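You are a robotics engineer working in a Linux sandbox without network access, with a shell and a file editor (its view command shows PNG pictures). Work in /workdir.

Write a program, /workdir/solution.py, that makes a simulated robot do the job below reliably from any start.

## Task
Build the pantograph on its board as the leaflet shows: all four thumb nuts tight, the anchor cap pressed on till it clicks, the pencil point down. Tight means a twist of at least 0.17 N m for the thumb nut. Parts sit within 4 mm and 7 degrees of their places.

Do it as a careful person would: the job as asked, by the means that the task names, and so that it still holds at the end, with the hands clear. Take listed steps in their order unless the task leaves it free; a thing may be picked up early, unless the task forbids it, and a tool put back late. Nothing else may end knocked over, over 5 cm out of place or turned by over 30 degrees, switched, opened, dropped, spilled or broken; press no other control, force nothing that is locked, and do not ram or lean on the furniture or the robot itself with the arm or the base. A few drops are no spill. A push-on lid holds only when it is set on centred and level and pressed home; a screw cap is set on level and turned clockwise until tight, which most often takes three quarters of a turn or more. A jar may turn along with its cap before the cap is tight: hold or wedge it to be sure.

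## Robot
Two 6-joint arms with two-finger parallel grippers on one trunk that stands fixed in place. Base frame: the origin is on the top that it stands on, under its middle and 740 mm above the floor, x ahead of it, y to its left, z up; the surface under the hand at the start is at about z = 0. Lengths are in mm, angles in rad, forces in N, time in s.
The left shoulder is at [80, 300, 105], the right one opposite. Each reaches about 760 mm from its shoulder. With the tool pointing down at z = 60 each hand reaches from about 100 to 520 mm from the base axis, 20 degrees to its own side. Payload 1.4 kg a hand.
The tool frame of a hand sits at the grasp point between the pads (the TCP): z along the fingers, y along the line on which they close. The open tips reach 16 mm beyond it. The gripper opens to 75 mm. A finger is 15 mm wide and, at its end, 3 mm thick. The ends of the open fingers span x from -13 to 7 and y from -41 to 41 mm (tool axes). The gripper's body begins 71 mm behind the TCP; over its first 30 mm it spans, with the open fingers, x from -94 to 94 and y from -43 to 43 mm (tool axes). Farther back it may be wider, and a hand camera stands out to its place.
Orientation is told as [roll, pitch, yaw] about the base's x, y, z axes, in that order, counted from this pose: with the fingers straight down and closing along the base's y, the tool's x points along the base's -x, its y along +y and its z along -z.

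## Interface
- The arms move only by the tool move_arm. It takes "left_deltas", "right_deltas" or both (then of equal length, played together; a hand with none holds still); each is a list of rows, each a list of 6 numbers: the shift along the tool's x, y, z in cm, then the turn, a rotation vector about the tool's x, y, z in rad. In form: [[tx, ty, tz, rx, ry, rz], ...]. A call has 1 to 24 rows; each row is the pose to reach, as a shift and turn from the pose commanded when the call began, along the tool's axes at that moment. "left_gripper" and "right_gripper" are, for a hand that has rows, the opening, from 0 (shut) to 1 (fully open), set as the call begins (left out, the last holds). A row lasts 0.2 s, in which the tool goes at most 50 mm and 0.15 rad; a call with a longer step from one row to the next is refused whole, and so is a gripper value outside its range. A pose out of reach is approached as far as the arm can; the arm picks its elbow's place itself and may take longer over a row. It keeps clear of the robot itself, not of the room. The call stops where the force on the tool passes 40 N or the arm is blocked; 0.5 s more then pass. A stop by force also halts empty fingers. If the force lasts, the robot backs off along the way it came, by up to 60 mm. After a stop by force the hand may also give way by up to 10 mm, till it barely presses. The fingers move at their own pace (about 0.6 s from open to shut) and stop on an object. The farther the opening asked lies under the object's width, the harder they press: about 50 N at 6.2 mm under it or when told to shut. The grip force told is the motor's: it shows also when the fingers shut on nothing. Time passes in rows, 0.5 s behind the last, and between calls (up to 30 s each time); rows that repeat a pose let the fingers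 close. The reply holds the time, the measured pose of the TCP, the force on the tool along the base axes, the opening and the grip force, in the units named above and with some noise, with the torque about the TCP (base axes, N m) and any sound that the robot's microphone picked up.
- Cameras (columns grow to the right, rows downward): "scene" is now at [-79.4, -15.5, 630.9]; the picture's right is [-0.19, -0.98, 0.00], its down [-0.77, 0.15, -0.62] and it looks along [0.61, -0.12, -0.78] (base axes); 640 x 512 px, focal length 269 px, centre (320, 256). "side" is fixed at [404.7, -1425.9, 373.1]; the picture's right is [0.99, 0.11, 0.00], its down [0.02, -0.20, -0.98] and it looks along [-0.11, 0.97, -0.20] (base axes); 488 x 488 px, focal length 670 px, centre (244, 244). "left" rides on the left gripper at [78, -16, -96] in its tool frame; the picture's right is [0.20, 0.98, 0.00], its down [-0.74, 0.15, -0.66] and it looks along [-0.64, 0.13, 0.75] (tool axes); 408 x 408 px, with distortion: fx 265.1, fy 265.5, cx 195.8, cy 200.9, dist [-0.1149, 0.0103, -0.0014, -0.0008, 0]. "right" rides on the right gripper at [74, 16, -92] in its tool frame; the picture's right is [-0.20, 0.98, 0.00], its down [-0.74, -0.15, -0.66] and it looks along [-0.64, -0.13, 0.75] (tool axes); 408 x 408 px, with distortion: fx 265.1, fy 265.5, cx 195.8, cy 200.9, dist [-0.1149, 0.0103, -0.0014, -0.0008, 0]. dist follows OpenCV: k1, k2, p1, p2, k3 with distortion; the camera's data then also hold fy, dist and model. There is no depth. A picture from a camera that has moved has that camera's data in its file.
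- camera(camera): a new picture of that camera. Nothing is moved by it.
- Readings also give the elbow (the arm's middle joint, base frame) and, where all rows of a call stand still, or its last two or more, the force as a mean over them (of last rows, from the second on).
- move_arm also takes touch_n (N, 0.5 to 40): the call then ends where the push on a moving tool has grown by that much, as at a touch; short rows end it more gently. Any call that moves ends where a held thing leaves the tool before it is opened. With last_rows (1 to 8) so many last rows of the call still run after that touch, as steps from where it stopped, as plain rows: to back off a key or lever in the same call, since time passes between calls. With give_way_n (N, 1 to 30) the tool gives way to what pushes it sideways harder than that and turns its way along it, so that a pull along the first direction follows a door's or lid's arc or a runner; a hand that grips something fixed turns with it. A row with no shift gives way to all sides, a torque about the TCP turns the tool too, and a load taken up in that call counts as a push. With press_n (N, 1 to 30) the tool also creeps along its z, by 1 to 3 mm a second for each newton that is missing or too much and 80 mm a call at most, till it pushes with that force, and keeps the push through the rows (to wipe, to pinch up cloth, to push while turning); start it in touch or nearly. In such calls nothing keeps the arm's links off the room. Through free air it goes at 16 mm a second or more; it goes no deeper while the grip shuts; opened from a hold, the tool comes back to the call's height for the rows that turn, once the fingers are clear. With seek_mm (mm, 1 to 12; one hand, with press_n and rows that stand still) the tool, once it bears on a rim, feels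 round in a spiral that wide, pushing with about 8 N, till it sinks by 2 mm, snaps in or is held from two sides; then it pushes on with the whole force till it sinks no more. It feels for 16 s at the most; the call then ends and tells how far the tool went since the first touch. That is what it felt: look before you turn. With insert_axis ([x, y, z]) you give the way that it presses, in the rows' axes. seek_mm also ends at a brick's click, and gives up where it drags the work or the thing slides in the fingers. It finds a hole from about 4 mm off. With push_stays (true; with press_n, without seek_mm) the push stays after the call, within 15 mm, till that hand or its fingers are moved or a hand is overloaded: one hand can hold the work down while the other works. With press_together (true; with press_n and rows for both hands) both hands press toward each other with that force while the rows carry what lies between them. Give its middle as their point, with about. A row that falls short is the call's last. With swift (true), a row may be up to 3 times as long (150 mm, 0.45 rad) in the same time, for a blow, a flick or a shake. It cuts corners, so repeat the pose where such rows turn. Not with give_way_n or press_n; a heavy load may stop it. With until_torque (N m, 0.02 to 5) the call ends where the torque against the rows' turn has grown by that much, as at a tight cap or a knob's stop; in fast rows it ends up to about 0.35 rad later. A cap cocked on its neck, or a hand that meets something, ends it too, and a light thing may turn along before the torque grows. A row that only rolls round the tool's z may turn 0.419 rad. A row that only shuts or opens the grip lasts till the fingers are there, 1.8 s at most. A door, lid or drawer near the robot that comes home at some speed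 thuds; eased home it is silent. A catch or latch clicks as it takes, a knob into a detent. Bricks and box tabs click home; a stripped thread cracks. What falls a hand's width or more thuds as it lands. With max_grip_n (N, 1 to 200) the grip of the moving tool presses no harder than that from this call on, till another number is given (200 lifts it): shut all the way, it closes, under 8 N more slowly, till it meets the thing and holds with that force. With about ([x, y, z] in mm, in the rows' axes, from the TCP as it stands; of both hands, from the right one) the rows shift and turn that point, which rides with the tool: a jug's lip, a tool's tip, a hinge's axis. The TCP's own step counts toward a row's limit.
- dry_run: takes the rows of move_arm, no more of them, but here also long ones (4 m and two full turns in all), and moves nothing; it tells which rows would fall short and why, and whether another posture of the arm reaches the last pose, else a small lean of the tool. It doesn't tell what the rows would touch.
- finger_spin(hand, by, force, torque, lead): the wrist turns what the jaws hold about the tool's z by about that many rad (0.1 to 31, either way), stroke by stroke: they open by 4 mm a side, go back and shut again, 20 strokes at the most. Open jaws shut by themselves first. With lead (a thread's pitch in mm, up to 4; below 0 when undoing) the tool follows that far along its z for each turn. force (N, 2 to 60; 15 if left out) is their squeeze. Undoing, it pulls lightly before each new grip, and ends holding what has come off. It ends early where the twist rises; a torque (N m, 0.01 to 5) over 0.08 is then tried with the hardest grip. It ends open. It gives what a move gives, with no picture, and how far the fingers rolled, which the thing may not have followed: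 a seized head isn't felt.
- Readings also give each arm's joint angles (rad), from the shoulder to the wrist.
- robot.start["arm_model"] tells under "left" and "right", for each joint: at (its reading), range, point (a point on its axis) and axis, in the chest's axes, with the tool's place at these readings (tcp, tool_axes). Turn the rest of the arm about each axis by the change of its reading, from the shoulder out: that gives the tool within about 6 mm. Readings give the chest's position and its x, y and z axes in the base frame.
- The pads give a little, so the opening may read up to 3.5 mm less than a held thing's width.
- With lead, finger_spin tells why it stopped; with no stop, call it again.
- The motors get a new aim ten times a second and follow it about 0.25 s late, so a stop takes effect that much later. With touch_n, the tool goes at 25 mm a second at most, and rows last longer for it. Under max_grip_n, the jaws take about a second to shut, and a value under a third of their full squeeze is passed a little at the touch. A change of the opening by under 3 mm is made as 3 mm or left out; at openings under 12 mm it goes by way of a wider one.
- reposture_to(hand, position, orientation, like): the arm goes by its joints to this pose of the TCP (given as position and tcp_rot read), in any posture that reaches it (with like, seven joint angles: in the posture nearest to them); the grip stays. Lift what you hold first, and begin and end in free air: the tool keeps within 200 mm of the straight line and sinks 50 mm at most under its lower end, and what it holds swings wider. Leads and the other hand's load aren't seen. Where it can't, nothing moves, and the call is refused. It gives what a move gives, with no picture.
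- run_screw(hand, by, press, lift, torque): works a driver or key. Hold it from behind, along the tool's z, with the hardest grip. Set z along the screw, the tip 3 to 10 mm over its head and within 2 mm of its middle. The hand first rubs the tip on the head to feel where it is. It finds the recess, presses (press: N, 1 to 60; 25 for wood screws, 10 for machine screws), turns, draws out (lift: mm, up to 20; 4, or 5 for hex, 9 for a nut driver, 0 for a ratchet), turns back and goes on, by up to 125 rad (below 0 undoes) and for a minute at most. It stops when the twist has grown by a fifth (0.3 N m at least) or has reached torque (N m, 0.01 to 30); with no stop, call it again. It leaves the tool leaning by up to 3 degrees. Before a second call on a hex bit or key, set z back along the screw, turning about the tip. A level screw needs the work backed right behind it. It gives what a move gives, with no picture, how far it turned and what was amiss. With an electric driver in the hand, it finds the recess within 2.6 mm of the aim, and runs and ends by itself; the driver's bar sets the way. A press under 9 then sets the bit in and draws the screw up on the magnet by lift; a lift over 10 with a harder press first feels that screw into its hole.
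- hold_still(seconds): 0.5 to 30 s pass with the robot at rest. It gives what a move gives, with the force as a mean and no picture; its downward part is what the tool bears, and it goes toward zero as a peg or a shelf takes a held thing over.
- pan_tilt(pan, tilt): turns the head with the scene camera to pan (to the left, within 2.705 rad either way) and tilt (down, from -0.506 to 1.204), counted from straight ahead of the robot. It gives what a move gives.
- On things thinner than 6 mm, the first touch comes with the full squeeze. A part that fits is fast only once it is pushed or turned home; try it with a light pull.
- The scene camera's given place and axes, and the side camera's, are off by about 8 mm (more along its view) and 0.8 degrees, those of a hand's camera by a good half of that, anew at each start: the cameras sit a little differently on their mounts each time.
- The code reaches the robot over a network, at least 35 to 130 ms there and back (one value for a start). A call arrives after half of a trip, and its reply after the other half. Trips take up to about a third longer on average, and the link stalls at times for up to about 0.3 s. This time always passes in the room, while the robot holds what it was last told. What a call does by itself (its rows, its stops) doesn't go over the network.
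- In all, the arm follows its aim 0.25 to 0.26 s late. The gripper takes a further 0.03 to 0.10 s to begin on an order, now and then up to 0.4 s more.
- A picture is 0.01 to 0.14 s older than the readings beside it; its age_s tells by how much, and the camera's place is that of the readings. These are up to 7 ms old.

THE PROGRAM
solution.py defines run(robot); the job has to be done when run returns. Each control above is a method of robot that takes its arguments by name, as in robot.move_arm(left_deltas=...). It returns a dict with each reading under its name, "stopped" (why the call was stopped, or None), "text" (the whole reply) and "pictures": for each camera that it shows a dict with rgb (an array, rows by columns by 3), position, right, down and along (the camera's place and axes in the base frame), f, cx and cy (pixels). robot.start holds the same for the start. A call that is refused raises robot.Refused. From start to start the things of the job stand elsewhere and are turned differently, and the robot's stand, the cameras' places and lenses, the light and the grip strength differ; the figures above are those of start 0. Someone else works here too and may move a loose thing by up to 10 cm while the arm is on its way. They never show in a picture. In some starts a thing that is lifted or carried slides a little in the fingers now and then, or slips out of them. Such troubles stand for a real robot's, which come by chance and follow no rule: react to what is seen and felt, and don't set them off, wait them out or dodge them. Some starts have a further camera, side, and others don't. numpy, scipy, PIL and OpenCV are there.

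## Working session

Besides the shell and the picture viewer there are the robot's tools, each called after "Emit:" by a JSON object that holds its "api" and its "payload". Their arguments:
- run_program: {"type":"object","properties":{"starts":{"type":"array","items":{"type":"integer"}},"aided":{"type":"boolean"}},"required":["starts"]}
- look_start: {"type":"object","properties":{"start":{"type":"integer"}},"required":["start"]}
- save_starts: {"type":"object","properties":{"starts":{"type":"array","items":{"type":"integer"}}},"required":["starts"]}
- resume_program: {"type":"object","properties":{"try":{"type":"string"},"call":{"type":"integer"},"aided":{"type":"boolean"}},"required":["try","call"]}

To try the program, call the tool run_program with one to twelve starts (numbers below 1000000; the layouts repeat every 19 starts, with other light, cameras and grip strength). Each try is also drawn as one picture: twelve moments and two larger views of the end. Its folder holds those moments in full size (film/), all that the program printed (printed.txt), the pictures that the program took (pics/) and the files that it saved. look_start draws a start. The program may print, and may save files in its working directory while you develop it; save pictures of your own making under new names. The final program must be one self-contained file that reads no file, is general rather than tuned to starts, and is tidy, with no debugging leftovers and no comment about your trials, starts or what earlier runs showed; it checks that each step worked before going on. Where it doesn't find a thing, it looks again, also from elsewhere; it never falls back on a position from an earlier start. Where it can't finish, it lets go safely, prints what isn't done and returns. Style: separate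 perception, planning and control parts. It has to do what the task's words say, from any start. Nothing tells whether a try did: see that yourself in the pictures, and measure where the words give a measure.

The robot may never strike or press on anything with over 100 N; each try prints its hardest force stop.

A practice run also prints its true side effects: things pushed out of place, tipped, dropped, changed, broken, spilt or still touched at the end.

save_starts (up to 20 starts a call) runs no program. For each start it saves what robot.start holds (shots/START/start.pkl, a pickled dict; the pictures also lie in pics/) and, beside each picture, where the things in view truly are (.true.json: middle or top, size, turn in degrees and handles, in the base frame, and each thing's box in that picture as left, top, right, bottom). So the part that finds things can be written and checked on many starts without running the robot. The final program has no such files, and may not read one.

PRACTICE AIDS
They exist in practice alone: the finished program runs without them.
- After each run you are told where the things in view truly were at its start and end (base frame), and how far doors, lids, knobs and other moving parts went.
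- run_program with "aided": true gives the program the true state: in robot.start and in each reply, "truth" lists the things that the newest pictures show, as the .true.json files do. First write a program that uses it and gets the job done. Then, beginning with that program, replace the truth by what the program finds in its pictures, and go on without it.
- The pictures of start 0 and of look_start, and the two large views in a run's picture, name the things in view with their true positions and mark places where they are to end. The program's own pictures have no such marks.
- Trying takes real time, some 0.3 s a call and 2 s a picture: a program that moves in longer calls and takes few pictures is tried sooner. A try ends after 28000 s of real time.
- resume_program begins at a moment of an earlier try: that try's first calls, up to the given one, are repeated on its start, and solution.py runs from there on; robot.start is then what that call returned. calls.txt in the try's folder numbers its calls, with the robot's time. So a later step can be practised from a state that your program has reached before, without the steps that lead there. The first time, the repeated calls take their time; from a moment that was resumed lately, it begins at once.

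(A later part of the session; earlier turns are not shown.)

```bash
cd /workdir; cat src/j_job.py; cat src/i_skills.py
```

```text
# ======================================================================================================
# The job: the leaflet's steps in their order
# ======================================================================================================

LOWER_LEVEL, UPPER_LEVEL = SEAT, SEAT + BAR_THICKNESS
STUD_TOP = POCKET_FLOOR + PIVOT_HEIGHT
ATTEMPTS = 7
MISHAPS = (Setback, ArithmeticError, LookupError, ValueError)


class Seat:
    """Where a part belongs on the board, and the part once it is there. mouth is the height at which it begins to go
    in, and rest how far over its place it may stop while it is held. tolerance tells how well it has to be
    lined up and play how loosely it sits. guide is another seat with a point of its part, which this one follows."""

    def __init__(self, name, label, place, mouth, tolerance, play, rest=0.0, guide=None):
        self.name, self.label, self.place, self.entry = name, label, place, mouth - place[2, 3]
        self.tolerance, self.play, self.rest, self.guide = np.array(tolerance), spread(*play), rest, guide
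        self.part, self.transfer, self.trial, self.done = None, None, np.eye(4), False

    def pose(self, bench):
        pose = bench.pose(bench.board) @ self.place
        if self.guide:
            seat, point = self.guide
            pose[:2, 3] = carry(bench.pose(seat.part), point)[:2]
        return pose @ self.trial


def leaflet_steps():
    def bar(name, first, second, level):
        (x, y), (dx, dy) = np.add(SITES[first], SITES[second]) / 2, np.subtract(SITES[second], SITES[first])
        return Seat(name, f'the {name} from the {first} to the {second} place', shift(x, y, level) @ turn(Z * np.arctan2(dy, dx)),
                    STUD_TOP, (0.4, 0.4, 1.5, 0.012, 0.012, 0.005), (0.6, 0.6, 0.3, 0.01, 0.005, 0.006))

    pivots = {site: Seat('tracer pivot' if site == 'tracer' else 'black pivot', f'the pivot in the {site} pocket',
                         shift(*SITES[site], POCKET_FLOOR), BOARD_TOP,
                         (0.35, 0.35, 1.5, 0.02, 0.02, 0.015), (0.4, 0.4, 0.2, 0.012, 0.012, 0.03), 2) for site in JOINT_SITES}
    bars = [bar('plain long bar', 'anchor', 'top', LOWER_LEVEL), bar('short bar', 'tracer', 'right', LOWER_LEVEL),
            bar('socket bar', 'top', 'pencil', UPPER_LEVEL), bar('short bar', 'left', 'tracer', UPPER_LEVEL)]
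    exact = (0.35, 0.35, 1.5, 0.015, 0.015, 0.2)
    nuts = [Seat('thumb nut', f'the thumb nut on the {site} pivot', shift(*SITES[site], UPPER_LEVEL + BAR_THICKNESS), STUD_TOP,
                 exact, (0.6, 0.6, 1, 0.02, 0.02, 0), 6, (pivots[site], Z * PIVOT_HEIGHT)) for site in JOINT_SITES]
    cap = Seat('anchor cap', 'the anchor cap', shift(*SITES['anchor'], UPPER_LEVEL), ANCHOR_TOP, exact,
               (0.4, 0.4, 0.5, 0.02, 0.02, 0), 4)
    pencil = Seat('pencil', 'the pencil in its socket', shift(*SITES['pencil'], BOARD_TOP), UPPER_LEVEL + 22,
                  (0.6, 0.6, 1.5, 0.015, 0.015, 0.2), (2, 2, 1.5, 0.05, 0.05, 0), 2, (bars[2], X * BAR_PITCH))
    return [*pivots.values(), *bars, *nuts, cap, pencil]


def prepare(bench, attempt):
    """Finds the things, and lets each hand learn its arm's errors over the board nearest to it."""
    for hand in bench.hands:
        if not hand.parked:
            hand.glide(shift(0, 0, max(150 - hand.tool[2, 3], 0)) @ hand.tool, STEADY)
    overview(bench)
    for hand in bench.hands:
        board = bench.board_near(arm_base(hand.name) + 250 * X)
        for _ in view_twice(bench, place_of(board.pose) + Z * PINE_TOP, 115 + 10 * attempt, [hand]):
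            bench.look(hand)
            bench.find_parts()


def fetch(bench, seat, attempt):
    """Takes a part for the seat. It is pushed clear first where it cannot be taken as it lies, and set down on the way
    where it has to change hands or be turned over. One that is found in the seat stays there."""
    parts = sorted((part for part in bench.loose() if part.name == seat.name), key=lambda part: not part.known)
    part = parts[attempt // 2 % len(parts)]
    for _ in range(9):
        locate(bench, part)
        if sits_in(bench, part, seat):
            return build_in(bench, part, seat)
        transfer = plan_transfer(bench, part, seat, min(attempt, 2))
        if transfer is None:
            push_clear(bench, part, 1 + attempt)
            continue
        seat.transfer = transfer
        take(bench, part, transfer)
        if transfer.final:
            return
        set_down(bench, transfer.hand, transfer.target)
        checkpoint(bench)  # DEV
    raise Setback(f'the {part.name} could not be brought to its place')


def fit_in(bench, seat, attempt):
    """Puts a part in its seat. A nut is given its first turn and the cap is pressed home before they are let go."""
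    if seat.transfer and seat.transfer.hand.held and not seat.transfer.final:
        set_down(bench, seat.transfer.hand, seat.transfer.target)
    if not any(hand.held for hand in bench.hands):
        fetch(bench, seat, attempt)
    if seat.part:
        return
    hand, part = seat.transfer.hand, seat.transfer.hand.held
    insert(bench, hand, seat, seat.transfer.target)
    if seat.name == 'thumb nut':
        with contextlib.suppress(Setback):
            twist(hand, bench.middle(part), sweep_of(bench, hand), 0.14, SNUG_TORQUE)
    if seat.name == 'anchor cap' and not hand.press(place_of(part.pose), np.arange(6, 47, 5)):
        raise Setback('the anchor cap has not clicked')
    leave_seated(bench, hand, seat)
    checkpoint(bench)  # DEV


def carry_out(bench, seat, attempt):
    if seat.part is None:
        fit_in(bench, seat, attempt)
    if seat.name == 'thumb nut':
        tighten(bench, seat)
    seat.done = True
    tell('DONE', seat.label[4:], attempt)  # DEV


def free_hand(bench, hand, anyhow):
    """Gets a hand clear after a setback. What it holds is set down if it will stay as it is set, or anyhow."""
    part = hand.held
    if part and not holds(hand, part.kind):
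        hand.held = None
        bench.forget(part)
    if hand.held and caught(bench, part):
        if anyhow:
            let_go(bench, hand)
    elif hand.held:
        hand.glide(shift(0, 0, 30) @ hand.tool)
        stop = plan_stop(bench, hand, anyhow)
        if stop is not None:
            set_down(bench, hand, stop)
    elif not hand.parked:
        hand.relax(hand.width + PLAY_TO_GRIP if hand.squeeze > 5 else None, rows=2)
        hand.glide(hand.tool @ shift(0, 0, -30), STEADY)


def persist(bench, step):
    """Tries a step again and again, with the hands freed in between; the step is told how many attempts have failed."""
    for attempt in range(ATTEMPTS):
        try:
            if bench.astray:
                overview(bench)
            return step(attempt)
        except MISHAPS as mishap:
            log_mishap(mishap)  # DEV
            if attempt == ATTEMPTS - 1:
                raise
            for hand in bench.hands:
                with contextlib.suppress(*MISHAPS):
                    free_hand(bench, hand, False)


def work(bench, steps):
    for seat in steps:
        if not seat.done:
            persist(bench, functools.partial(carry_out, bench, seat))
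            checkpoint(bench)  # DEV


def withdraw(bench):
    """Lets go of whatever is held, and takes both hands away from the work."""
    for hand in bench.hands:
        for _ in range(3):
            with contextlib.suppress(*MISHAPS):
                if hand.held or hand.squeeze > 5:
                    free_hand(bench, hand, True)
                if not hand.held:
                    park(hand)


def review(bench, steps):
    """Takes a last look from the head; a step whose part is missing from its place is not done after all."""
    with contextlib.suppress(*MISHAPS):
        bench.survey()
        for seat in steps:
            say('review', seat.label, seat.done and likeness(bench.view, Colours(bench.view).unexplained(seat.part), seat.part, bench.view.pose_of(seat.part)))  # DEV
            seat.done = seat.done and bench.shows(seat.part)


def run(robot):
    robot = Counting(robot)  # DEV
    bench, steps = Bench(robot), leaflet_steps()
    bench.steps = steps  # DEV
    try:
        persist(bench, functools.partial(prepare, bench))
        checkpoint(bench)  # DEV
        work(bench, steps)
    except MISHAPS as mishap:
        print(f'Stopped: {mishap}.')
    withdraw(bench)
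    review(bench, steps)
    checkpoint(bench)  # DEV
    for seat in steps:
        if not seat.done:
            print(f'Not done: {seat.label}.')


# ======================================================================================================
# Control: getting about, and finding a part with the hands' cameras
# ======================================================================================================

PARKED = np.array([1.65, 0.25, -0.1, -0.15, 0, 0])
OVER_ALL = 130.0
SEARCH_PLACES = [np.array([x, y, 10.0]) for y in (0, -170, 170, -340, 340, -510, 510) for x in (200, 370)]


def travel(hand, goal, width=None, lowest=0.0):
    """Takes the hand to a pose in free air."""
    up, across, down = route(hand, goal, hand.width if width is None else width, lowest)
    hand.parked = False
    if np.abs(up[-1] - hand.joints).max() > 0.02:
        hand.follow(hand.pace(up, STEADY * 1.5))
    legs = [hand.pace(across, FAST)]
    if np.abs(down[-1] - down[0]).max() > 0.02:
        legs.append(hand.pace(down, STEADY * 1.5, down[0]))
    hand.follow(np.vstack(legs), width)


def park(hand):
    """Raises the hand and swings it out to its own side."""
    if not hand.parked:
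        travel(hand, forward(hand.name, PARKED * [SIDE[hand.name], 1, 1, 1, 1, 1])[0], lowest=OVER_ALL)
        hand.parked = True


def go(hand, goal, width=None):
    """Travels, with the other hand out of the way."""
    park(hand.other)
    travel(hand, goal, width)


def overview(bench):
    """Surveys the table with both arms out of the picture, and from other sides if anything is missing."""
    for hand in bench.hands:
        park(hand)
    bench.astray = False
    for pan in (0.0, -0.4, 0.4):
        bench.survey(pan)
        if all(body.known for body in bench.boards + bench.parts):
            return
    if not all(board.known for board in bench.boards):
        raise Setback('the boards are not found')


def view_twice(bench, place, distance, hands=None):
    """Takes a hand to two viewpoints of a place, and yields it at each."""
    hand, poses = viewpoints(bench, place, distance, hands or bench.hands)
    for pose in poses:
        go(hand, pose, OPEN_WIDTH)
        yield hand


def inspect(bench, part, place, follow=True):
    """Looks at a place from two sides and finds out how the part lies there; False if it is not there."""
    bench.forget(part)
    guesses = None
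    for hand in view_twice(bench, place, 95 if part.kind.is_bar else 70):
        bench.look(hand)
        if guesses is None:
            sighting = bench.sight(part, place)
            if sighting is None:
                return False
            if follow and apart(place_of(sighting), place) > 45:
                return inspect(bench, part, place_of(sighting), False)
            guesses = bench.guesses(part, sighting)
        guesses = bench.weed(guesses, 12)
        log_guesses(bench, guesses)  # DEV
    if guesses and guesses[0].score > 0.55 and not guesses[0].ends.all():
        end = carry(bench.pose(guesses[0].near) @ guesses[0].pose, end_patches(part)[np.abs(guesses[0].ends).argmin(), 0])
        for hand in view_twice(bench, end, 95):
            bench.look(hand)
            guesses = bench.weed(guesses, 12)
            log_guesses(bench, guesses)  # DEV
            if not guesses or guesses[0].ends.all():
                break
    if not guesses or guesses[0].score < 0.55:
        bench.forget(part)
        return False
    bench.adopt(guesses[0])
    say('ADOPTED', part.name, truth_of(bench, part))  # DEV
    bench.find_parts(part)
    return True


def locate(bench, part):
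    """Makes sure of how the part lies. Where it is not, looks for it from the head, and then all over the table."""
    last = bench.middle(part) if part.known else bench.home(part)
    if part.known and inspect(bench, part, last):
        return
    overview(bench)
    for place in ([bench.middle(part)] if part.known else []) + sorted(SEARCH_PLACES, key=lambda place: apart(place, last)):
        try:
            if inspect(bench, part, place):
                return
        except Setback:
            bench.forget(part)
    raise Setback(f'the {part.name} is not found')


# ======================================================================================================
# Control: taking parts and setting them down
# ======================================================================================================

LOOSE = np.array([1.0, 1.0, 1.2, 0.02, 0.02, 0.03])
ROUGH = np.array([2.5, 2.5, 3.0, 0.04, 0.04, 0.06])


def close_on(hand, kind):
    hand.set_width(0)
    hand.set_width(0)
    say('gripped', hand.width, hand.squeeze)  # DEV
    if not holds(hand, kind):
        hand.set_width(kind.width + PLAY_TO_GRIP)
        raise Setback('the grip has missed')


def holds(hand, kind):
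    return max(kind.width - 4.5, 1.5) < hand.width < kind.width + 2


def take(bench, part, transfer):
    hand, grip, kind = transfer.hand, transfer.grip, part.kind
    bench.world.restate(part, inverse(bench.pose(part)) @ transfer.source)
    go(hand, bench.pose(part) @ grip @ shift(0, 0, -50), kind.width + PLAY_TO_GRIP)
    fit = bench.look(hand, part, sliding(bench.pose(part), 4, 0.05))
    for back, speed, tolerance in ((22, STEADY, ROUGH), (0, SLOW, LOOSE)):
        if not fit.good and not bench.shows(part):
            raise Setback(f'the {part.name} is no longer where it was')
        hand.glide(bench.pose(part) @ grip @ shift(0, 0, -back), speed)
        fit = bench.look(hand, part, sliding(bench.pose(part), 2, 0.03))
        hand.trim(bench.pose(part) @ grip @ shift(0, 0, -back), Z * 10, tolerance)
    bench.look(hand, part)
    say('before grip', truth_of(bench, part))  # DEV
    close_on(hand, kind)
    bench.gripped(hand, part, grip)
    hand.glide(shift(0, 0, lift_for(part)) @ hand.tool, SLOW)
    check_grip(bench, hand)


def check_grip(bench, hand):
    """Measures how the part sits in the jaws, where it may have slid."""
    part = hand.held
    if not holds(hand, part.kind):
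        raise Setback(f'the {part.name} has slipped out')
    axes = adjoint(inverse(part.pose) @ shift(0, 0, 10))
    bench.world.doubt(part, axes @ spread(0.4, 0.1, 0.4, 0.003, 0.01, 0.003) @ axes.T)
    bench.world.doubt(part, spread(0, 0, 0, 0, 0, 0.05 * part.kind.is_pivot))
    before = part.pose  # DEV
    bench.look(hand, part, axes @ spread(3, 0.2, 3, 0.01, 0.12, 0.01) @ axes.T)
    say('grip check', twist_of(inverse(before) @ part.pose) * [1, 1, 1, 1e3, 1e3, 1e3], truth_of(bench, part))  # DEV


def let_go(bench, hand, back=30):
    part = hand.held
    hand.relax()
    hand.set_width(part.kind.width + PLAY_TO_GRIP)
    bench.world.hand_over(part, None)
    hand.held = None
    hand.glide(hand.tool @ shift(0, 0, -back), STEADY)


def set_down(bench, hand, target):
    """Lays the held part on the table."""
    part = hand.held
    travel(hand, shift(0, 0, 25) @ target @ inverse(part.pose))
    check_grip(bench, hand)
    goal = shift(0, 0, 4) @ target @ inverse(part.pose)
    hand.glide(goal)
    hand.trim(goal, Z * 10, ROUGH)
    hand.sink(carry(bench.pose(part), part.kind.skin)[:, 2].min() + 1, place_of(part.pose))
    say('set down', truth_of(bench, part))  # DEV
    let_go(bench, hand)


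def push_clear(bench, part, noise):
    """Shoves a part to a freer place."""
    hand, width, start, way = plan_push(bench, part, noise)
    pose, near = bench.pose(part), bench.board_near(bench.middle(part))
    legs = np.linspace(0, 1, int(np.linalg.norm(way) / 35) + 2)
    goals = [inverse(bench.pose(near)) @ shift(*step) @ start for step in [Z * 24, *np.outer(legs, way)]]
    go(hand, shift(0, 0, 45) @ start, width)
    bench.forget(part)
    for goal in goals:
        bench.look(hand)
        hand.glide(bench.pose(near) @ goal)
        hand.trim(bench.pose(near) @ goal, Z * 10, ROUGH * 0.7, tries=3)
    hand.glide(shift(*(Z * 35 - 8 * unit(way))) @ hand.tool, STEADY)
    bench.lay(part, shift(*way) @ pose, sliding(pose, 10, 0.3))


# ======================================================================================================
# Control: fitting parts in
# ======================================================================================================

HOVER = 7.0
# Where a part does not go in, it is tried a little to each side, or turned if it is a pivot.
ASIDE = [shift(x, y) for x, y in ((0, 0), (0, 0), (0.8, 0), (-0.8, 0), (0, 0.8), (0, -0.8))]
ASKEW = [turn(Z * angle * DEG) for angle in (0, 0, 12, -12, 24, -24)]


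def facing(part, pose, target):
    """The target, turned about its axis to the one of the part's equal poses that is nearest to this pose."""
    relative = inverse(target) @ pose
    yaw = np.arctan2(relative[1, 0] - relative[0, 1], relative[0, 0] + relative[1, 1])
    return target @ turn(Z * (yaw - wrap(yaw, 2 * np.pi / part.kind.turns) if part.kind.turns else yaw))


def offset_from(bench, part, seat):
    """The twist from the seat to the part."""
    return twist_of(inverse(facing(part, bench.pose(part), seat.pose(bench))) @ bench.pose(part))


def tool_for(bench, part, seat, height):
    """The tool's pose with which the held part is at a height over its seat."""
    return shift(0, 0, height) @ facing(part, bench.pose(part), seat.pose(bench)) @ inverse(part.pose)


def offset_seen(bench, hand, seat):
    """The held part's offset after a look. Only a bar is long enough to be measured well so near to its seat."""
    bench.look(hand, hand.held if hand.held.kind.is_bar else None)
    say('offset', offset_from(bench, hand.held, seat) * [1, 1, 1, 1e3, 1e3, 1e3], truth_of(bench, hand.held))  # DEV
    return offset_from(bench, hand.held, seat)


def caught(bench, part):
    """Whether the part is a nut that has come down on a stud. If it were lifted, it would take the pivot along."""
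    tips = [carry(bench.pose(pivot), Z * PIVOT_HEIGHT) for pivot in bench.seated if pivot.kind.is_pivot]
    place = place_of(bench.pose(part))
    return part.name == 'thumb nut' and any(apart(place, tip) < 3.5 and place[2] < tip[2] for tip in tips)


def sits_in(bench, part, seat):
    offset = offset_from(bench, part, seat)
    return np.linalg.norm(offset[:2]) < 3 and offset[2] < seat.rest + 2.5 and np.linalg.norm(offset[3:]) < 0.25


def line_up(bench, hand, seat):
    """Jogs the held part till a sink of a few millimetres will take it into its seat's mouth; gives that gap."""
    part = hand.held
    for attempt in range(12):
        height = offset_seen(bench, hand, seat)[2]
        if height < seat.entry + 0.5 and not caught(bench, part):
            hand.glide(shift(0, 0, seat.entry + HOVER - height) @ hand.tool)
        for jog in range(3):
            if caught(bench, part):
                return 0.0
            goal, point = tool_for(bench, part, seat, seat.entry), place_of(part.pose)
            gap = offset_from(bench, part, seat)[2] - seat.entry
            error, rates = hand.error_at(goal, point, hand.sunk(gap, point))
            error[2] = np.clip(gap, HOVER - 2.5, HOVER + 1.5) - gap
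            say('line up', error * [1, 1, 1, 1e3, 1e3, 1e3])  # DEV
            if not hand.correct(error, rates, seat.tolerance * (1 + 0.05 * attempt)):
                if not jog:
                    return gap
                break
            if np.all(np.abs(error) < 3 * seat.tolerance):
                break
    raise Setback(f'the {part.name} could not be lined up')


def lower_in(bench, hand, seat, gap):
    """Lowers the lined-up part as far as it goes without force; tells whether that is as far as it should."""
    part, point = hand.held, place_of(hand.held.pose)
    if seat.entry > 12:
        hand.sink(gap + 5, point)
        offset_seen(bench, hand, seat)
        for height in np.linspace(seat.entry - 5, 2, int(seat.entry / 12) + 1)[1:]:
            hand.glide(tool_for(bench, part, seat, height), 12)
            if offset_seen(bench, hand, seat)[2] > height + 5:
                return False
    for push in (1.5, 3.5):
        hand.sink(offset_from(bench, part, seat)[2] - max(seat.rest - 2, 0), point, push)
        say('sunk', push)  # DEV
        if offset_seen(bench, hand, seat)[2] < seat.rest + 2.5:
            break
    return sits_in(bench, part, seat) or caught(bench, part)


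def insert(bench, hand, seat, target):
    """Brings the held part into its seat, still held."""
    part = hand.held
    height = max(seat.entry + 22, 42 * part.kind.is_pivot)
    if caught(bench, part):
        return
    travel(hand, shift(0, 0, height) @ target @ inverse(part.pose))
    try:
        for seat.trial in ASKEW if part.kind.is_pivot else ASIDE:
            check_grip(bench, hand)
            hand.glide(tool_for(bench, part, seat, seat.entry + HOVER))
            if lower_in(bench, hand, seat, line_up(bench, hand, seat)):
                return
            tell('NOT IN', part.name)  # DEV
            bench.unsettle(bench.board, 1, 0.005)
            hand.glide(shift(0, 0, height - offset_from(bench, part, seat)[2]) @ hand.tool)
    finally:
        seat.trial = np.eye(4)
    raise Setback(f'the {part.name} does not go in')


def build_in(bench, part, seat):
    """From now on the part counts as one with the board. A nut is still up on its thread."""
    pose = shift(0, 0, seat.rest * (part.name == 'thumb nut')) @ facing(part, bench.pose(part), seat.pose(bench))
    bench.world.put(part, bench.board, inverse(bench.pose(bench.board)) @ pose, seat.play)
    bench.seated.append(part)
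    seat.part = part


def leave_seated(bench, hand, seat):
    """Lets go of the part, and looks whether it sits where it belongs."""
    part = hand.held
    let_go(bench, hand)
    build_in(bench, part, seat)
    bench.unsettle(bench.board, 1, 0.005)
    if not bench.look(hand, part).good:
        confirm(bench, seat)
    say('SEATED', part.name, offset_from(bench, part, seat) * [1, 1, 1, 1e3, 1e3, 1e3], truth_of(bench, part))  # DEV


def confirm(bench, seat):
    """Looks at a seat from other sides; a part that is not seen in it counts as loose again."""
    part = seat.part
    if not any(bench.look(hand, part).good for hand in view_twice(bench, bench.middle(part), 70)):
        bench.seated.remove(part)
        seat.part = None
        raise Setback(f'the {part.name} is not in its place')


# ======================================================================================================
# Control: screwing the nuts down
# ======================================================================================================

# In N m. The first two count beyond the joints' friction; the proofs, one for each try, are readings with it.
SNUG_TORQUE, TIGHT_TORQUE = 0.1, 0.22
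PROOF_TORQUES = (0.34, 0.33, 0.31)
REGRIP = np.array([0.6, 0.6, 1.0, 0.015, 0.015, 0.1])
TURNING_WIDTH = 2 * NUT_RADIUS + 18


def twist(hand, centre, angle, step, torque):
    """Turns what the hand grips clockwise round an upright axis; True if that has ended at the torque."""
    path = hand.screw(centre, angle, step)
    if len(path) < 2:
        raise Setback('the hand cannot turn the nut')
    aims = hand.leading(path + np.eye(6)[1] * 0.006)
    before = hand.tool  # DEV
    stopped = hand.send(aims + aims[-1:], until_torque=torque)
    say('twist %.0f of %.0f' % (-twist_of(hand.tool @ inverse(before))[5] / DEG % 360, angle / DEG), step, stopped, 'T', hand.reply[hand.name + '_torque'], 'F', hand.reply[hand.name + '_contact_force'], hand.width)  # DEV
    return stopped


def withstands(hand, centre, torque):
    """Leans on a tightened nut degree by degree; True once it holds the torque, False if the fingers slip first."""
    path, readings = hand.screw(centre, 20 * DEG, 1 * DEG), []
    for aim in hand.leading(path)[2:-1] if len(path) > 4 else []:
        hand.send([aim] * 3)
        readings.append(hand.reply[hand.name + '_torque'][2])
        say('proof', hand.reply[hand.name + '_torque'], 'lag %.0f turned %.1f' % ((hand.aim - hand.joints)[5] * 1e3, (path[0] - hand.joints)[5] / DEG))  # DEV
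        if readings[-1] > torque or readings[-1] < max(readings) - 0.09:
            break
    return max(readings, default=0) > torque


def swing_back(hand, centre, start):
    """Takes the open hand back round the nut to the start of a stroke, raised so that it keeps off the bars."""
    angle, raised = twist_of(start @ inverse(hand.tool) @ turn(-Z * 1.5))[5] + 1.5, shift(0, 0, 7) @ start
    arc = [hand.nearest(about(centre, turn(Z * (turned - angle))) @ raised) for turned in np.r_[0, eased(angle, 0.3)]]
    hand.follow(np.vstack([hand.pace(arc[:1], STEADY)[:-1], arc[1:-1], hand.pace([arc[-1], hand.nearest(start)], SLOW, arc[-2])]))


def tighten(bench, seat):
    """Screws a nut down stroke by stroke. Once it is snug, a slow stroke brings it to the torque."""
    nut, stops = seat.part, 0
    hand, start, angle = plan_stroke(bench, nut, shift(*place_of(bench.pose(nut))))
    grip = shift(*-place_of(bench.pose(nut))) @ start

    def stance(back=0):
        return shift(*place_of(bench.pose(nut))) @ grip @ shift(0, 0, -back)

    say('STROKE', hand.name, angle / DEG, hand.model.joints_to_read(start))  # DEV
    go(hand, stance(22), TURNING_WIDTH)
    bench.look(hand, nut)
    hand.trim(stance(22), Z * 10, ROUGH)
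    hand.glide(stance())
    for _ in range(int(9 * 2 * np.pi / angle) + 4):
        seen = bench.look(hand, nut).good
        hand.trim(stance(), Z * 10, REGRIP)
        close_on(hand, nut.kind)
        stopped = twist(hand, bench.middle(nut), angle, *((0.035, TIGHT_TORQUE) if stops else (0.14, SNUG_TORQUE)))
        tight = stops and stopped and withstands(hand, bench.middle(nut), min(PROOF_TORQUES[:stops]))
        stops = stops + 1 if stopped else 0
        hand.relax(TURNING_WIDTH, rows=2)
        bench.world.doubt(nut, spread(0.4, 0.4, 0.7, 0.005, 0.005, 0))
        bench.unsettle(bench.board, 0.7, 0.005)
        seen |= bench.look(hand, nut).good
        say('nut', offset_from(bench, nut, seat) * [1, 1, 1, 1e3, 1e3, 1e3], truth_of(bench, nut))  # DEV
        if tight or not seen:
            hand.glide(hand.tool @ shift(0, 0, -30), STEADY)
            if not tight:
                confirm(bench, seat)
            break
        swing_back(hand, bench.middle(nut), stance())
    if not tight or offset_from(bench, nut, seat)[2] > 3:
        raise Setback('a thumb nut is not tight')
```

View /workdir/runs/037_start17/film.png

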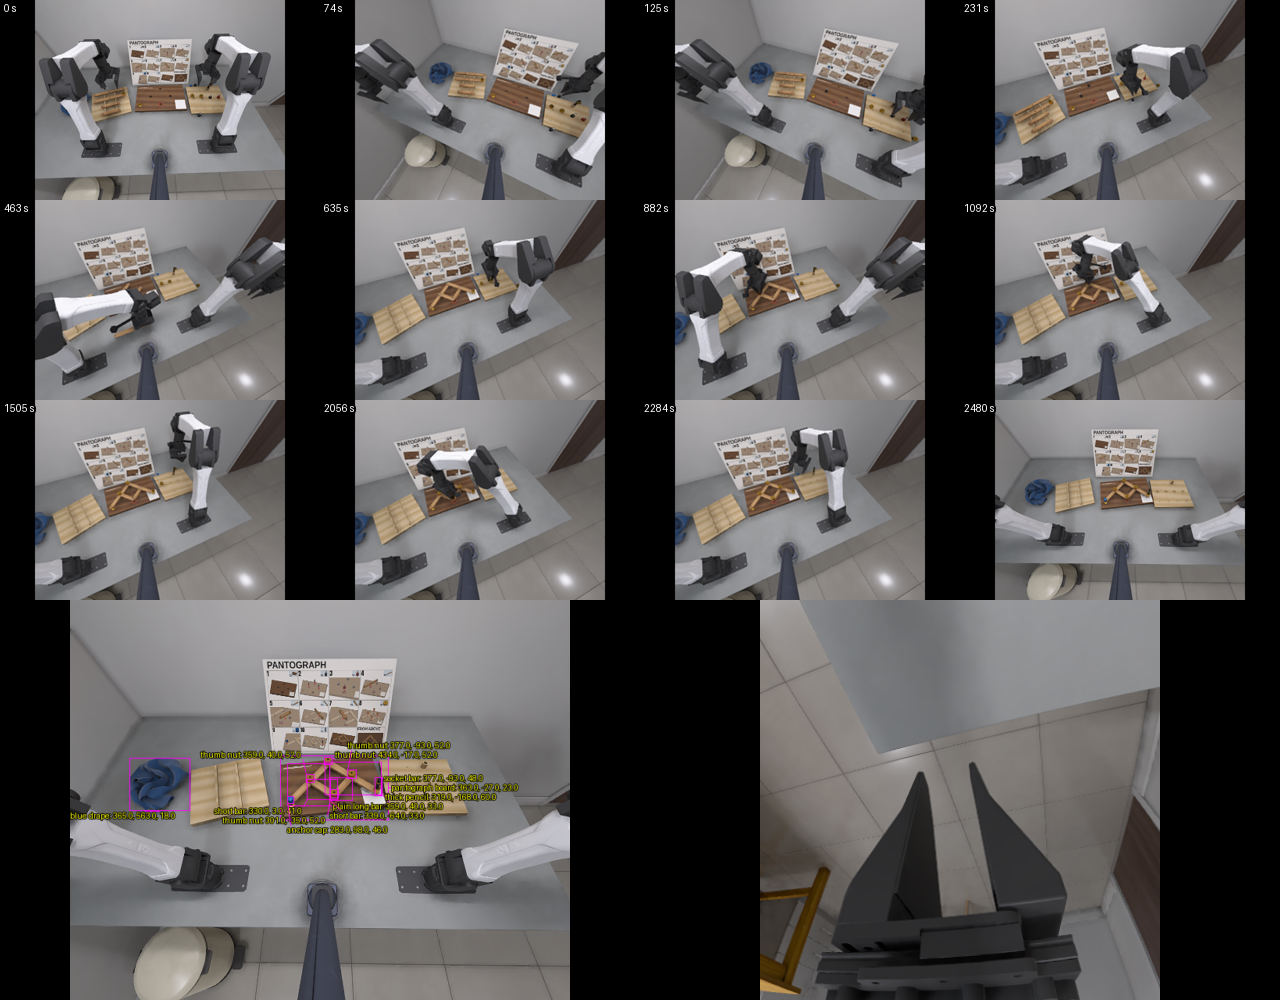

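```bash
cd /workdir/dev; cat lg; cat t9.py; cat hooks.py
```

```text
#!/bin/bash
# lg RUN_START t0 t1 [grep -v pattern] [width]
sed 's/np.float64//g; s/array//g; s/  */ /g' /workdir/runs/${1/_/_start}/log.txt | awk -v a=$2 -v b=$3 '$1>=a && $1<=b' | grep -Ev "${4:-zzzz}" | cut -c1-${5:-220}
import pickle,sys,numpy as np
L=pickle.load(open('/workdir/runs/%s/looks.pkl'%sys.argv[1].replace('_','_start'),'rb'))
a,b=map(int,sys.argv[2:4]);p=np.array(list(map(float,sys.argv[4:6])))
for l in L:
    if a<=l['call']<=b:
        print(l['call'],' | '.join('%s %s y%d t%d'%(t['name'][:9],[int(v) for v in t['centre']],t['yaw'],t['tilt']) for t in l['truth'] if 'yaw' in t and (np.linalg.norm(np.array(t['centre'][:2])-p)<12 or t['name']=='pantograph board')))


# ---------------------------------------------------------------- development hooks
import pickle, sys, time, os
np.set_printoptions(precision=2, suppress=True, linewidth=200)
DEV = dict(t=0.0, n=0, fits=[], calls=0, moves=[], draw=True, t0=time.process_time())
def say(*a):
    with open('log.txt', 'a') as f: print('%6.1f c%d' % (DEV['t'], DEV['calls']), *a, file=f)
def tell(*a):
    say(*a); print('%.0f' % DEV['t'], *a, flush=True)
class Counting:
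    def __init__(s, robot): s.r = robot; s.start = robot.start; s.Refused = robot.Refused
    def __getattr__(s, name):
        f = getattr(s.r, name)
        def call(**k):
            o = f(**k); DEV['calls'] += 1
            if 't' in o: DEV['t'] = o['t']
            if 'truth' in o: DEV['truth'] = o['truth']
            DEV['last'] = o
            return o
        return call
def log_move(hand, before, chunk):
    DEV['moves'].append((DEV['t'], hand.name, before[0], before[1], np.array(chunk), hand.joints.copy(), np.r_[hand.reply[hand.name + '_contact_force'], hand.reply[hand.name + '_torque']]))
    if hand.reply['stopped']: say('STOPPED', hand.reply['stopped'])
def log_fit(view, body, pose, cov, fit):
    DEV['fits'].append((body, pose, cov, fit))
def overlay(view, items, scale=2):
    im = (255 * (((view.image - 10) / 255).clip(0, 1)) ** .8).astype(np.uint8)[..., ::-1]
    im = cv2.resize(im, None, fx=scale, fy=scale, interpolation=cv2.INTER_CUBIC)
    for body, pose in items:
        o = Outline(view, body, pose)
        if len(o.points) < 1: continue
        seen, found, off, n = o.measure(pose, 2); px = o.trace(pose)[0]
        for p, s, f, d in zip(px, seen, found, off):
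            if s: cv2.circle(im, tuple((((p + .5) * scale - .5) * 8).round().astype(int).tolist()), 6, (0, 255, 0) if f and abs(d) < .9 else (0, 0, 255), -1, shift=3)
    return im[::-1, ::-1].copy() if im.shape[0] == im.shape[1] else im
def log_look(bench, hand):
    DEV['n'] += 1
    txt = []; view = bench.view
    W = bench.world; ix = W.bodies.index
    DEV.setdefault('looks', []).append(dict(call=DEV['calls'], info=view.info, cam=ix(view.camera), hand=hand and hand.name, tool=hand and hand.tool, held=hand and hand.held and ix(hand.held),
        bodies=[(b.name, W.pose(b) if b.known else None, ix(b.parent) if isinstance(b.parent, Body) else None) for b in W.bodies],
        fits=[(ix(b), p, c, f.pose, f.support, f.expected) for b, p, c, f in DEV['fits']], truth=DEV.get('truth')))
    for body, pose, cov, fit in DEV['fits']:
        if fit.expected > 8:
            d = twist_of(inverse(pose) @ fit.pose)
            txt.append('%s%s %.0f q%.2f d%.1f/%.0f' % ('' if fit.good else '!', body.name.replace('pantograph ', '').replace(' ', '_'), fit.expected, fit.quality, np.linalg.norm(d[:3]), 1000 * np.linalg.norm(d[3:])))
    shown = list(dict.fromkeys([f[0] for f in DEV['fits'] if f[0].known] + ([] if hand else [p for p in bench.parts if p.known])))
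    DEV['fits'] = []
    say('  look %d %s:' % (DEV['calls'], hand.name[0] if hand else 's'), '; '.join(txt))
    if DEV['draw']:
        cv2.imwrite('o%04d.jpg' % DEV['calls'], overlay(view, [(b, view.pose_of(b)) for b in shown]), [cv2.IMWRITE_JPEG_QUALITY, 85])
def log_guesses(bench, guesses):
    say('  guesses', len(guesses), guesses and guesses[0].part.kind.is_bar and guesses[0].ends, ' | '.join('%.2f %s%.0f z%.0f %s' % (g.score, 'S' if g.steady else 'u', tilt_of(g.pose) / DEG, carry(g.pose, g.part.kind.skin)[:, 2].min(), g.dev) for g in guesses[:4]).replace('np.float64', ''))
TRUE_NAME = {'black pivot': 'pivot', 'pencil': 'thick pencil'}
def truth_of(bench, part, truth=None):
    """the nearest true thing of this kind, and its offset from the estimate (relative to the nearest board seen)"""
    tr = truth or DEV.get('truth', []); c = [t for t in tr if t['name'] == TRUE_NAME.get(part.name, part.name)]
    if not c or not part.known: return None
    sk = carry(bench.pose(part), part.kind.skin); mid = (sk.min(0) + sk.max(0)) / 2
    bs = [(b, t) for b in bench.boards for t in tr if t['name'] == b.name]
    if bs:
        b, t = min(bs, key=lambda bt: apart(place_of(bt[0].pose), mid))
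        mid = carry(shift(*t['centre'][:2], 0) @ turn(Z * t['yaw'] * DEG) @ inverse(b.pose), mid)
    t = min(c, key=lambda t: apart(t['centre'], mid))
    return 'true-est %s low %.1f/%.1f tilt %s/%.0f' % ((np.array(t['centre'][:2]) - mid[:2]).round(1), t['foot_top_z'][0], sk[:, 2].min(), t['tilt'], tilt_of(bench.pose(part)) / DEG)
def true_offsets(name, site):
    tr = DEV.get('truth', []); b = [t for t in tr if t['name'] == 'pantograph board']
    if not b: return None
    B = shift(*b[0]['centre'][:2], 0) @ turn(Z * b[0]['yaw'] * DEG); p = carry(B, [*SITES[site], 0])
    c = [t for t in tr if t['name'] == TRUE_NAME.get(name, name)]
    if not c: return None
    t = min(c, key=lambda t: np.linalg.norm(np.array(t['centre'][:2]) - p[:2]))
    return 'true off %s z %s tilt %s yaw %s board %s %s' % ((np.array(t['centre'][:2]) - p[:2]).round(1), t['foot_top_z'], t['tilt'], t['yaw'] - b[0]['yaw'], b[0]['centre'][:2], b[0]['yaw'])
class _P(pickle.Pickler):
    def persistent_id(s, o):
        if isinstance(o, Counting): return ('robot',)
        if isinstance(o, type) and globals().get(o.__name__) is o and o.__module__ == __name__: return ('class', o.__name__)
class _U(pickle.Unpickler):
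    def persistent_load(s, p): return s.robot if p[0] == 'robot' else globals()[p[1]]
def checkpoint(state):
    with open('state%d.pkl' % DEV['calls'], 'wb') as f: _P(f).dump((state, DEV['calls'], DEV['t']))
    pickle.dump(DEV['moves'], open('moves.pkl', 'wb')); pickle.dump(DEV.get('looks'), open('looks.pkl', 'wb'))
    say('CHECKPOINT', DEV['calls'], 'cpu %.0f' % (time.process_time() - DEV['t0']))
def restore(robot, path):
    u = _U(open(path, 'rb')); u.robot = robot; state, DEV['calls'], DEV['t'] = u.load()
    bench = state if isinstance(state, Bench) else state.bench
    for p in bench.parts: p.solids = KINDS[p.name].solids
    bench.board.solids, bench.rack.solids, bench.tray.solids = board_solids(), rack_solids(), tray_solids()
    for h in bench.hands:
        h.palm.solids = palm_solids()
        for f, s in zip(h.fingers, (1, -1)): f.solids = finger_solids(s)
    return state
def probe(bench, hand, nut):
    if not os.path.exists('/workdir/tmp/probe'): return
    path = hand.arc(hand.tool, bench.middle(nut), -4 * DEG, 0.035); aims = hand.leading(path); q = hand.joints[5]; hand.send(aims + aims[-1:] * 2)
    tell('PROBE Tz', hand.reply[hand.name + '_torque'][2], 'lag %.0f turned %.1f' % ((hand.aim - hand.joints)[5] * 1e3, (hand.joints[5] - q) / DEG))

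import traceback
def log_mishap(m):
    if not isinstance(m, Setback): tell(traceback.format_exc()[-700:])
    tell('SETBACK', str(m)[:110])
```

```bash
cd /workdir; cat src/h_control.py; grep review runs/037_start*/log.txt | awk '{print $1,$NF}' | tr '\n' ' ' | sed 's/runs\/037_//g; s/\/log.txt:[0-9]*//g' | fold -w 200
```

```text
# ======================================================================================================
# Control: soft joints with friction
# ======================================================================================================

ROW_TIME, MOST_ROWS, ROW_SHIFT, ROW_TURN = 0.2, 24, 48.0, 0.145
FAST, STEADY, SLOW = 190.0, 60.0, 25.0
JOINT_LAG = np.array([0.06, 0.05, 0.05, 0.14, 0.14, 0.14])
STIFFNESS = np.array([80.0, 80.0, 80.0, 10.0, 10.0, 10.0])
PULSE_GAIN = np.array([0.2, 0.6, 0.47, 0.35, 0.37, 0.36])
THREAD_LEAD = 1.25


def friction_band(joints):
    """How far the command has to lead each joint, upward and downward, to make it move."""
    out = 2.64 * np.sin(joints[1]) - 0.8
    middle, half = np.array([0, 0, -3, 0, 0, 0]), np.array([5, 18 + 4.5 * out, 18, 17, 15, 14])
    return (middle + half) * MRAD, (middle - half) * MRAD


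def pulse_for(joints, change):
    """How far one row has to swing out to leave each joint moved by a few mrad."""
    out = 2.64 * np.sin(joints[1]) - 0.8
    up, down = np.array([10, 28.5 + 8.6 * out, 23, 12, 20, 17]), -np.array([10, 37 + 10 * out, 27, 24, 27, 24])
    return np.where(np.abs(change) < 0.3 * MRAD, 0, np.where(change > 0, up, down) * MRAD + change / PULSE_GAIN)


def eased(angle, step):
    """The angle row by row, as much of it as one call can take, with gentle ends."""
    count = min(int(angle / step) + 1, MOST_ROWS - 2)
    return np.cumsum(np.r_[0.5, np.ones(count - 1), 0.5]) * min(step, angle / count)


class Hand:
    """One arm. Poses given to it are true ones. aim is what the motors were last told; a stop changes that for both
    arms, and it is then not known."""

    def __init__(self, robot, world, name):
        self.robot, self.world, self.name = robot, world, name
        start = robot.start
        self.model = world.add_arm(name, joints_for(name, read_pose(start, name)))
        mount = inverse(read_pose(start, name)) @ camera_pose(start['pictures'][name])
        self.camera = world.add('camera', [], self.model, mount, spread(3.7, 3.7, 4, 0.005, 0.005, 0.005))
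        self.fingers = [world.add('finger', finger_solids(side), self.model, np.eye(4)) for side in (1, -1)]
        self.palm = world.add('palm', palm_solids(), self.model, np.eye(4))
        self.aim, self.held, self.other, self.parked, self.finger_looks = None, None, None, False, 0
        self.stiction, self.clicked = np.zeros((2, 6)), False
        self.note(start)

    @property
    def joints(self):
        return self.model.joints

    @property
    def tool(self):
        return self.model.tool()

    def note(self, reply):
        self.reply, self.width = reply, reply[self.name + '_gripper_width']
        self.squeeze = reply[self.name + '_grasp_force']
        self.clicked |= any(sound in reply.get('text', '').partition('heard')[2] for sound in ('snap', 'click'))
        self.world.arm_moved(self.name, joints_for(self.name, read_pose(reply, self.name)))
        for finger, side in zip(self.fingers, (1, -1)):
            finger.pose = shift(0, side * self.width / 2, 0)

    def call(self, control, **arguments):
        try:
            self.note(control(**arguments))
        except self.robot.Refused as refusal:
            self.aim = self.other.aim = None
            raise Setback(f'a move of the {self.name} arm was refused: {refusal}')

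    def synchronise(self):
        """Tells the motors the pose that they read, so that the command is known again."""
        self.aim = self.joints.clip(JOINT_LOW + 0.01, JOINT_HIGH - 0.01)
        pose = forward(self.name, self.aim)[0]
        angles = Rotation.from_matrix((pose @ DOWN)[:3, :3]).as_euler('xyz')
        self.call(self.robot.reposture_to, hand=self.name, position=place_of(pose).tolist(), orientation=angles.tolist())

    def send(self, aims, width=None, **options):
        """Plays joint commands, one a row; a step too long for a row takes several. True if a stop that was asked
        for has ended it."""
        if self.aim is None:
            self.synchronise()
        rows, last = [], self.aim
        for aim in np.clip(aims, JOINT_LOW + 0.004, JOINT_HIGH - 0.004):
            step = twist_of(inverse(forward(self.name, last)[0]) @ forward(self.name, aim)[0])
            count = int(max(np.linalg.norm(step[:3]) / ROW_SHIFT, np.linalg.norm(step[3:]) / ROW_TURN)) + 1
            rows += list(np.linspace(last, aim, count + (count > 1) + 1)[1:])
            last = aim
        if width is not None:
            options[self.name + '_gripper'] = float(np.clip(width / OPEN_WIDTH, 0, 1))
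        for chunk in np.array_split(rows, -(-len(rows) // MOST_ROWS)):
            back = inverse(forward(self.name, self.aim)[0])
            deltas = [(twist_of(back @ forward(self.name, aim)[0]) * [0.1, 0.1, 0.1, 1, 1, 1]).tolist() for aim in chunk]
            before = self.joints.copy(), self.aim  # DEV
            self.call(self.robot.move_arm, **{self.name + '_deltas': deltas}, **options)
            self.aim = chunk[-1]
            log_move(self, before, chunk)  # DEV
            if 'as far as the arm can' in self.reply['text']: say('SHORT', [line for line in self.reply['text'].splitlines() if 'as far as' in line], chunk[-1])  # DEV
            stop = self.reply['stopped'] or ('out of reach' if 'as far as the arm can' in self.reply['text'] else None)
            if stop:
                self.aim = self.other.aim = None
                if 'until_torque' in options and 'torque' in stop:
                    return True
                raise Setback(f'the {self.name} arm was stopped: {stop}')
        return False

    def leading(self, path):
        """The commands under which the joints follow a path in spite of their friction and lag."""
        path = np.array(path)
        steps = np.diff(np.vstack([self.joints, path]), axis=0)
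        way = np.clip(np.cumsum(steps, 0) - np.cumsum(np.vstack([np.zeros((3, 6)), steps]), 0)[:-3], -1, 1)
        way = np.where(np.abs(path - self.joints).max(0) < 1.5 * MRAD, 0, np.clip(way / MRAD, -1, 1))
        up, down = np.array([friction_band(joints) for joints in path]).transpose(1, 0, 2)
        aims = path + np.where(way > 0, up, -down) * way
        aims[:-1] += JOINT_LAG / ROW_TIME * steps[1:]
        return list(aims)

    def follow(self, path, width=None):
        """Runs through joint readings, one a row, and rests at the last with no strain on the joints."""
        aims = self.leading(path)
        self.send(aims + [aims[-1], path[-1]], width)

    def pace(self, waypoints, speed, start=None):
        """Joint readings row by row along straight lines in joint space, easing in and out."""
        points = np.array([self.joints if start is None else start] + list(waypoints))
        poses = [forward(self.name, joints)[0] for joints in points]
        costs = [max(np.linalg.norm(twist[:3]), 330 * np.linalg.norm(twist[3:]), 300 * np.abs(b - a).max(), 1e-6)
                 for twist, a, b in zip([twist_of(inverse(p) @ q) for p, q in zip(poses, poses[1:])], points, points[1:])]
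        marks = np.r_[0, np.cumsum(costs)]
        count = int(marks[-1] / (speed * ROW_TIME)) + 1
        steps = np.r_[0.5, np.ones(count - 1), 0.5, 0.2] if speed > SLOW else np.ones(count)
        at = np.cumsum(steps) / steps.sum() * marks[-1]
        return np.array([np.interp(at, marks, column) for column in points.T]).T

    def line(self, goal, start=None):
        """Joint readings along the tool's straight way to a pose; it leans outward where it must."""
        start = self.tool if start is None else start
        twist = twist_of(inverse(start) @ goal)
        count = int(max(np.linalg.norm(twist[:3]) / 12, np.linalg.norm(twist[3:]) / 0.1)) + 1
        return [self.nearest(start @ pose_of(twist * k / count)) for k in range(1, count + 1)]

    def nearest(self, tool):
        """Joint readings for the tool's place, with the least outward lean that brings it within reach."""
        for lean in np.arange(50) * DEG:
            joints = self.model.joints_to_read(about(place_of(tool), leaning_out(self, place_of(tool), lean)) @ tool)
            if joint_margin(joints) >= 0.02:
                return joints
        raise Setback(f'the {self.name} hand cannot reach')

    def glide(self, goal, speed=SLOW, width=None):
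        self.follow(self.pace(self.line(goal), speed), width)

    def error_at(self, goal, point, joints=None):
        """The twist from the tool to the goal at a point that rides with it, and how the joints change it."""
        joints = self.joints if joints is None else joints
        tool = self.model.tool(joints)
        here = carry(tool, point)
        error = np.r_[carry(goal, point) - here, twist_of(goal @ inverse(tool))[3:]]
        return error, adjoint(shift(*-here)) @ forward(self.name, self.model.true_joints(joints))[1]

    def jog(self, change):
        """Moves the joints a little; small changes are made by a pulse whose size is learnt as it goes."""
        here = self.joints
        if np.abs(change).max() > 16 * MRAD:
            return self.follow([here + change / 2, here + change])
        way, pulse = (change < 0).astype(int), pulse_for(here, change)
        self.send([here, here + pulse + np.sign(pulse) * self.stiction[way, range(6)], here])
        short = np.sign(pulse) * (change - (self.joints - here)) / PULSE_GAIN
        self.stiction[way, range(6)] = (self.stiction[way, range(6)] + 0.5 * short.clip(-0.008, 0.008)).clip(-0.01, 0.025)

    def correct(self, error, rates, tolerance):
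        """One jog toward less error, with the wrist alone where that is enough; False if none is needed."""
        if np.all(np.abs(error) < tolerance):
            return False
        room = np.array([np.minimum(JOINT_LOW + 0.025 - self.joints, 0), np.maximum(JOINT_HIGH - 0.025 - self.joints, 0)])
        for chosen in ([3], [4], [5], [3, 4], [3, 4, 5], [1, 3, 4, 5], [0, 3, 4, 5], [0, 1, 3, 4, 5], [0, 1, 2, 3, 4, 5]):
            change = np.zeros(6)
            change[chosen] = lsq_linear(rates[:, chosen] / tolerance[:, None], error / tolerance, room[:, chosen], 'bvls').x
            if np.all(np.abs(error - rates @ change) < 0.7 * tolerance):
                break
        self.jog(change)
        return True

    def trim(self, goal, point, tolerance, tries=6):
        for _ in range(tries):
            if not self.correct(*self.error_at(goal, point), tolerance):
                return

    def sunk(self, depth, point):
        """The joint readings after the shoulder alone has lowered a point of the tool by this much."""
        joints, goal = self.joints.copy(), carry(self.tool, point)[2] - depth
        for _ in range(3):
            x, y, z = carry(self.model.tool(joints), point) - arm_base(self.name)
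            joints[1] += (z + arm_base(self.name)[2] - goal) / (np.hypot(x, y) - LINKS[0][0])
        return joints

    def sink(self, depth, point, push=0.0, speed=12.0):
        """Lowers a point of the tool by the shoulder alone, while friction holds the other joints. If it is held up
        at the end of its way, it bears down with about push newtons."""
        count = int(abs(depth) / (speed * ROW_TIME)) + 1
        lever = np.linalg.norm((carry(self.tool, point) - arm_base(self.name))[:2]) / 1000
        goal = self.sunk(depth, point) + np.eye(6)[1] * push * lever / STIFFNESS[1]
        aims = self.leading(np.linspace(self.joints, goal, count + 1)[1:])
        self.send(aims + aims[-1:])

    def press(self, point, forces):
        """Bears down at a point of the tool with each force in turn till something snaps in; tells whether it has."""
        start, rates, last = self.joints, self.error_at(self.tool, point)[1][2] / 1000, 0.0
        self.clicked = False
        for force in forces:
            aims = [start - rates * share / STIFFNESS for share in np.linspace(last, force, 3)[1:]]
            with contextlib.suppress(Setback):
                self.send(aims + aims[-1:] * 2)
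            last = force
            say('press', force, self.reply[self.name + '_contact_force'], self.reply['text'].partition('heard')[2])  # DEV
            if self.clicked or self.aim is None:
                break
        self.send(list(np.linspace(self.joints if self.aim is None else self.aim, self.joints, 4)[1:]))
        return self.clicked

    def screw(self, centre, angle, step):
        """Joint readings that take the tool clockwise round an upright thread, easing in, as far as the arm can go."""
        path = []
        for turned in eased(angle, step):
            screwed = shift(0, 0, -turned * THREAD_LEAD / (2 * np.pi)) @ about(centre, turn(-Z * turned))
            joints = self.model.joints_to_read(screwed @ self.tool)
            if joint_margin(joints) < 0.02:
                break
            path.append(joints)
        return np.array(path).reshape(-1, 6)

    def relax(self, width=None, rows=1, **options):
        self.send([self.joints] * rows, width, **options)

    def set_width(self, width, **options):
        self.send([self.joints if self.aim is None else self.aim] * 2, width, **options)


def camera_pose(picture):
    left, _, right = np.linalg.svd(np.array([picture['right'], picture['down'], picture['along']], float).T)
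    pose = shift(*picture['position'])
    pose[:3, :3] = left @ right
    return pose
start12.1 nan start12.1 nan start12.1 nan start12.1 nan start12.1 0.76136345 start12.1 0.7124615 start12.1 0.6864228 start12.1 0.6628551 start12.1 0.6904762 start12.1 0.7696421 start12.1 0.74418604 st
art12.1 0.80086327 start12.1 0.8775055 start12.1 0.43725252 start14.0 nan start14.0 nan start14.0 nan start14.0 nan start14.0 0.85775244 start14.0 0.76095736 start14.0 0.695805 start14.0 0.7527861 sta
rt14.0 0.7822916 start14.0 0.68538517 start14.0 0.7261527 start14.0 0.7848787 start14.0 0.95329404 start14.0 0.20107862 start17.9 nan start17.9 nan start17.9 nan start17.9 nan start17.9 0.83630013 sta
rt17.9 0.7675066 start17.9 0.74203396 start17.9 0.7895797 start17.9 0.74469995 start17.9 0.71805584 start17.9 0.79043984 start17.9 0.83896774 start17.9 0.92279065 start17.9 0.5052676 start2.1 nan star
t2.1 nan start2.1 nan start2.1 nan start2.1 0.8319297 start2.1 0.78680164 start2.1 0.7280954 start2.1 0.70530534 start2.1 0.75548655 start2.1 0.8628577 start2.1 0.7180552 start2.1 0.79476815 start2.1 
0.86465305 start2.1 0.5433694 start5.7 nan start5.7 nan start5.7 nan start5.7 nan start5.7 0.8262722 start5.7 0.7443312 start5.7 0.7469435 start5.7 0.76088476 start5.7 0.74021703 start5.7 nan start5.7
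 0.7540419 start5.7 0.7577077 start5.7 0.88600826 start5.7 0.5414015 start9.2 nan start9.2 nan start9.2 nan start9.2 nan start9.2 0.7787607 start9.2 0.80819154 start9.2 0.8034051 start9.2 0.7725179 st
art9.2 0.77807856 start9.2 0.8176582 start9.2 0.7919934 start9.2 0.8228339 start9.2 0.8517439 start9.2 0.71425545 
```

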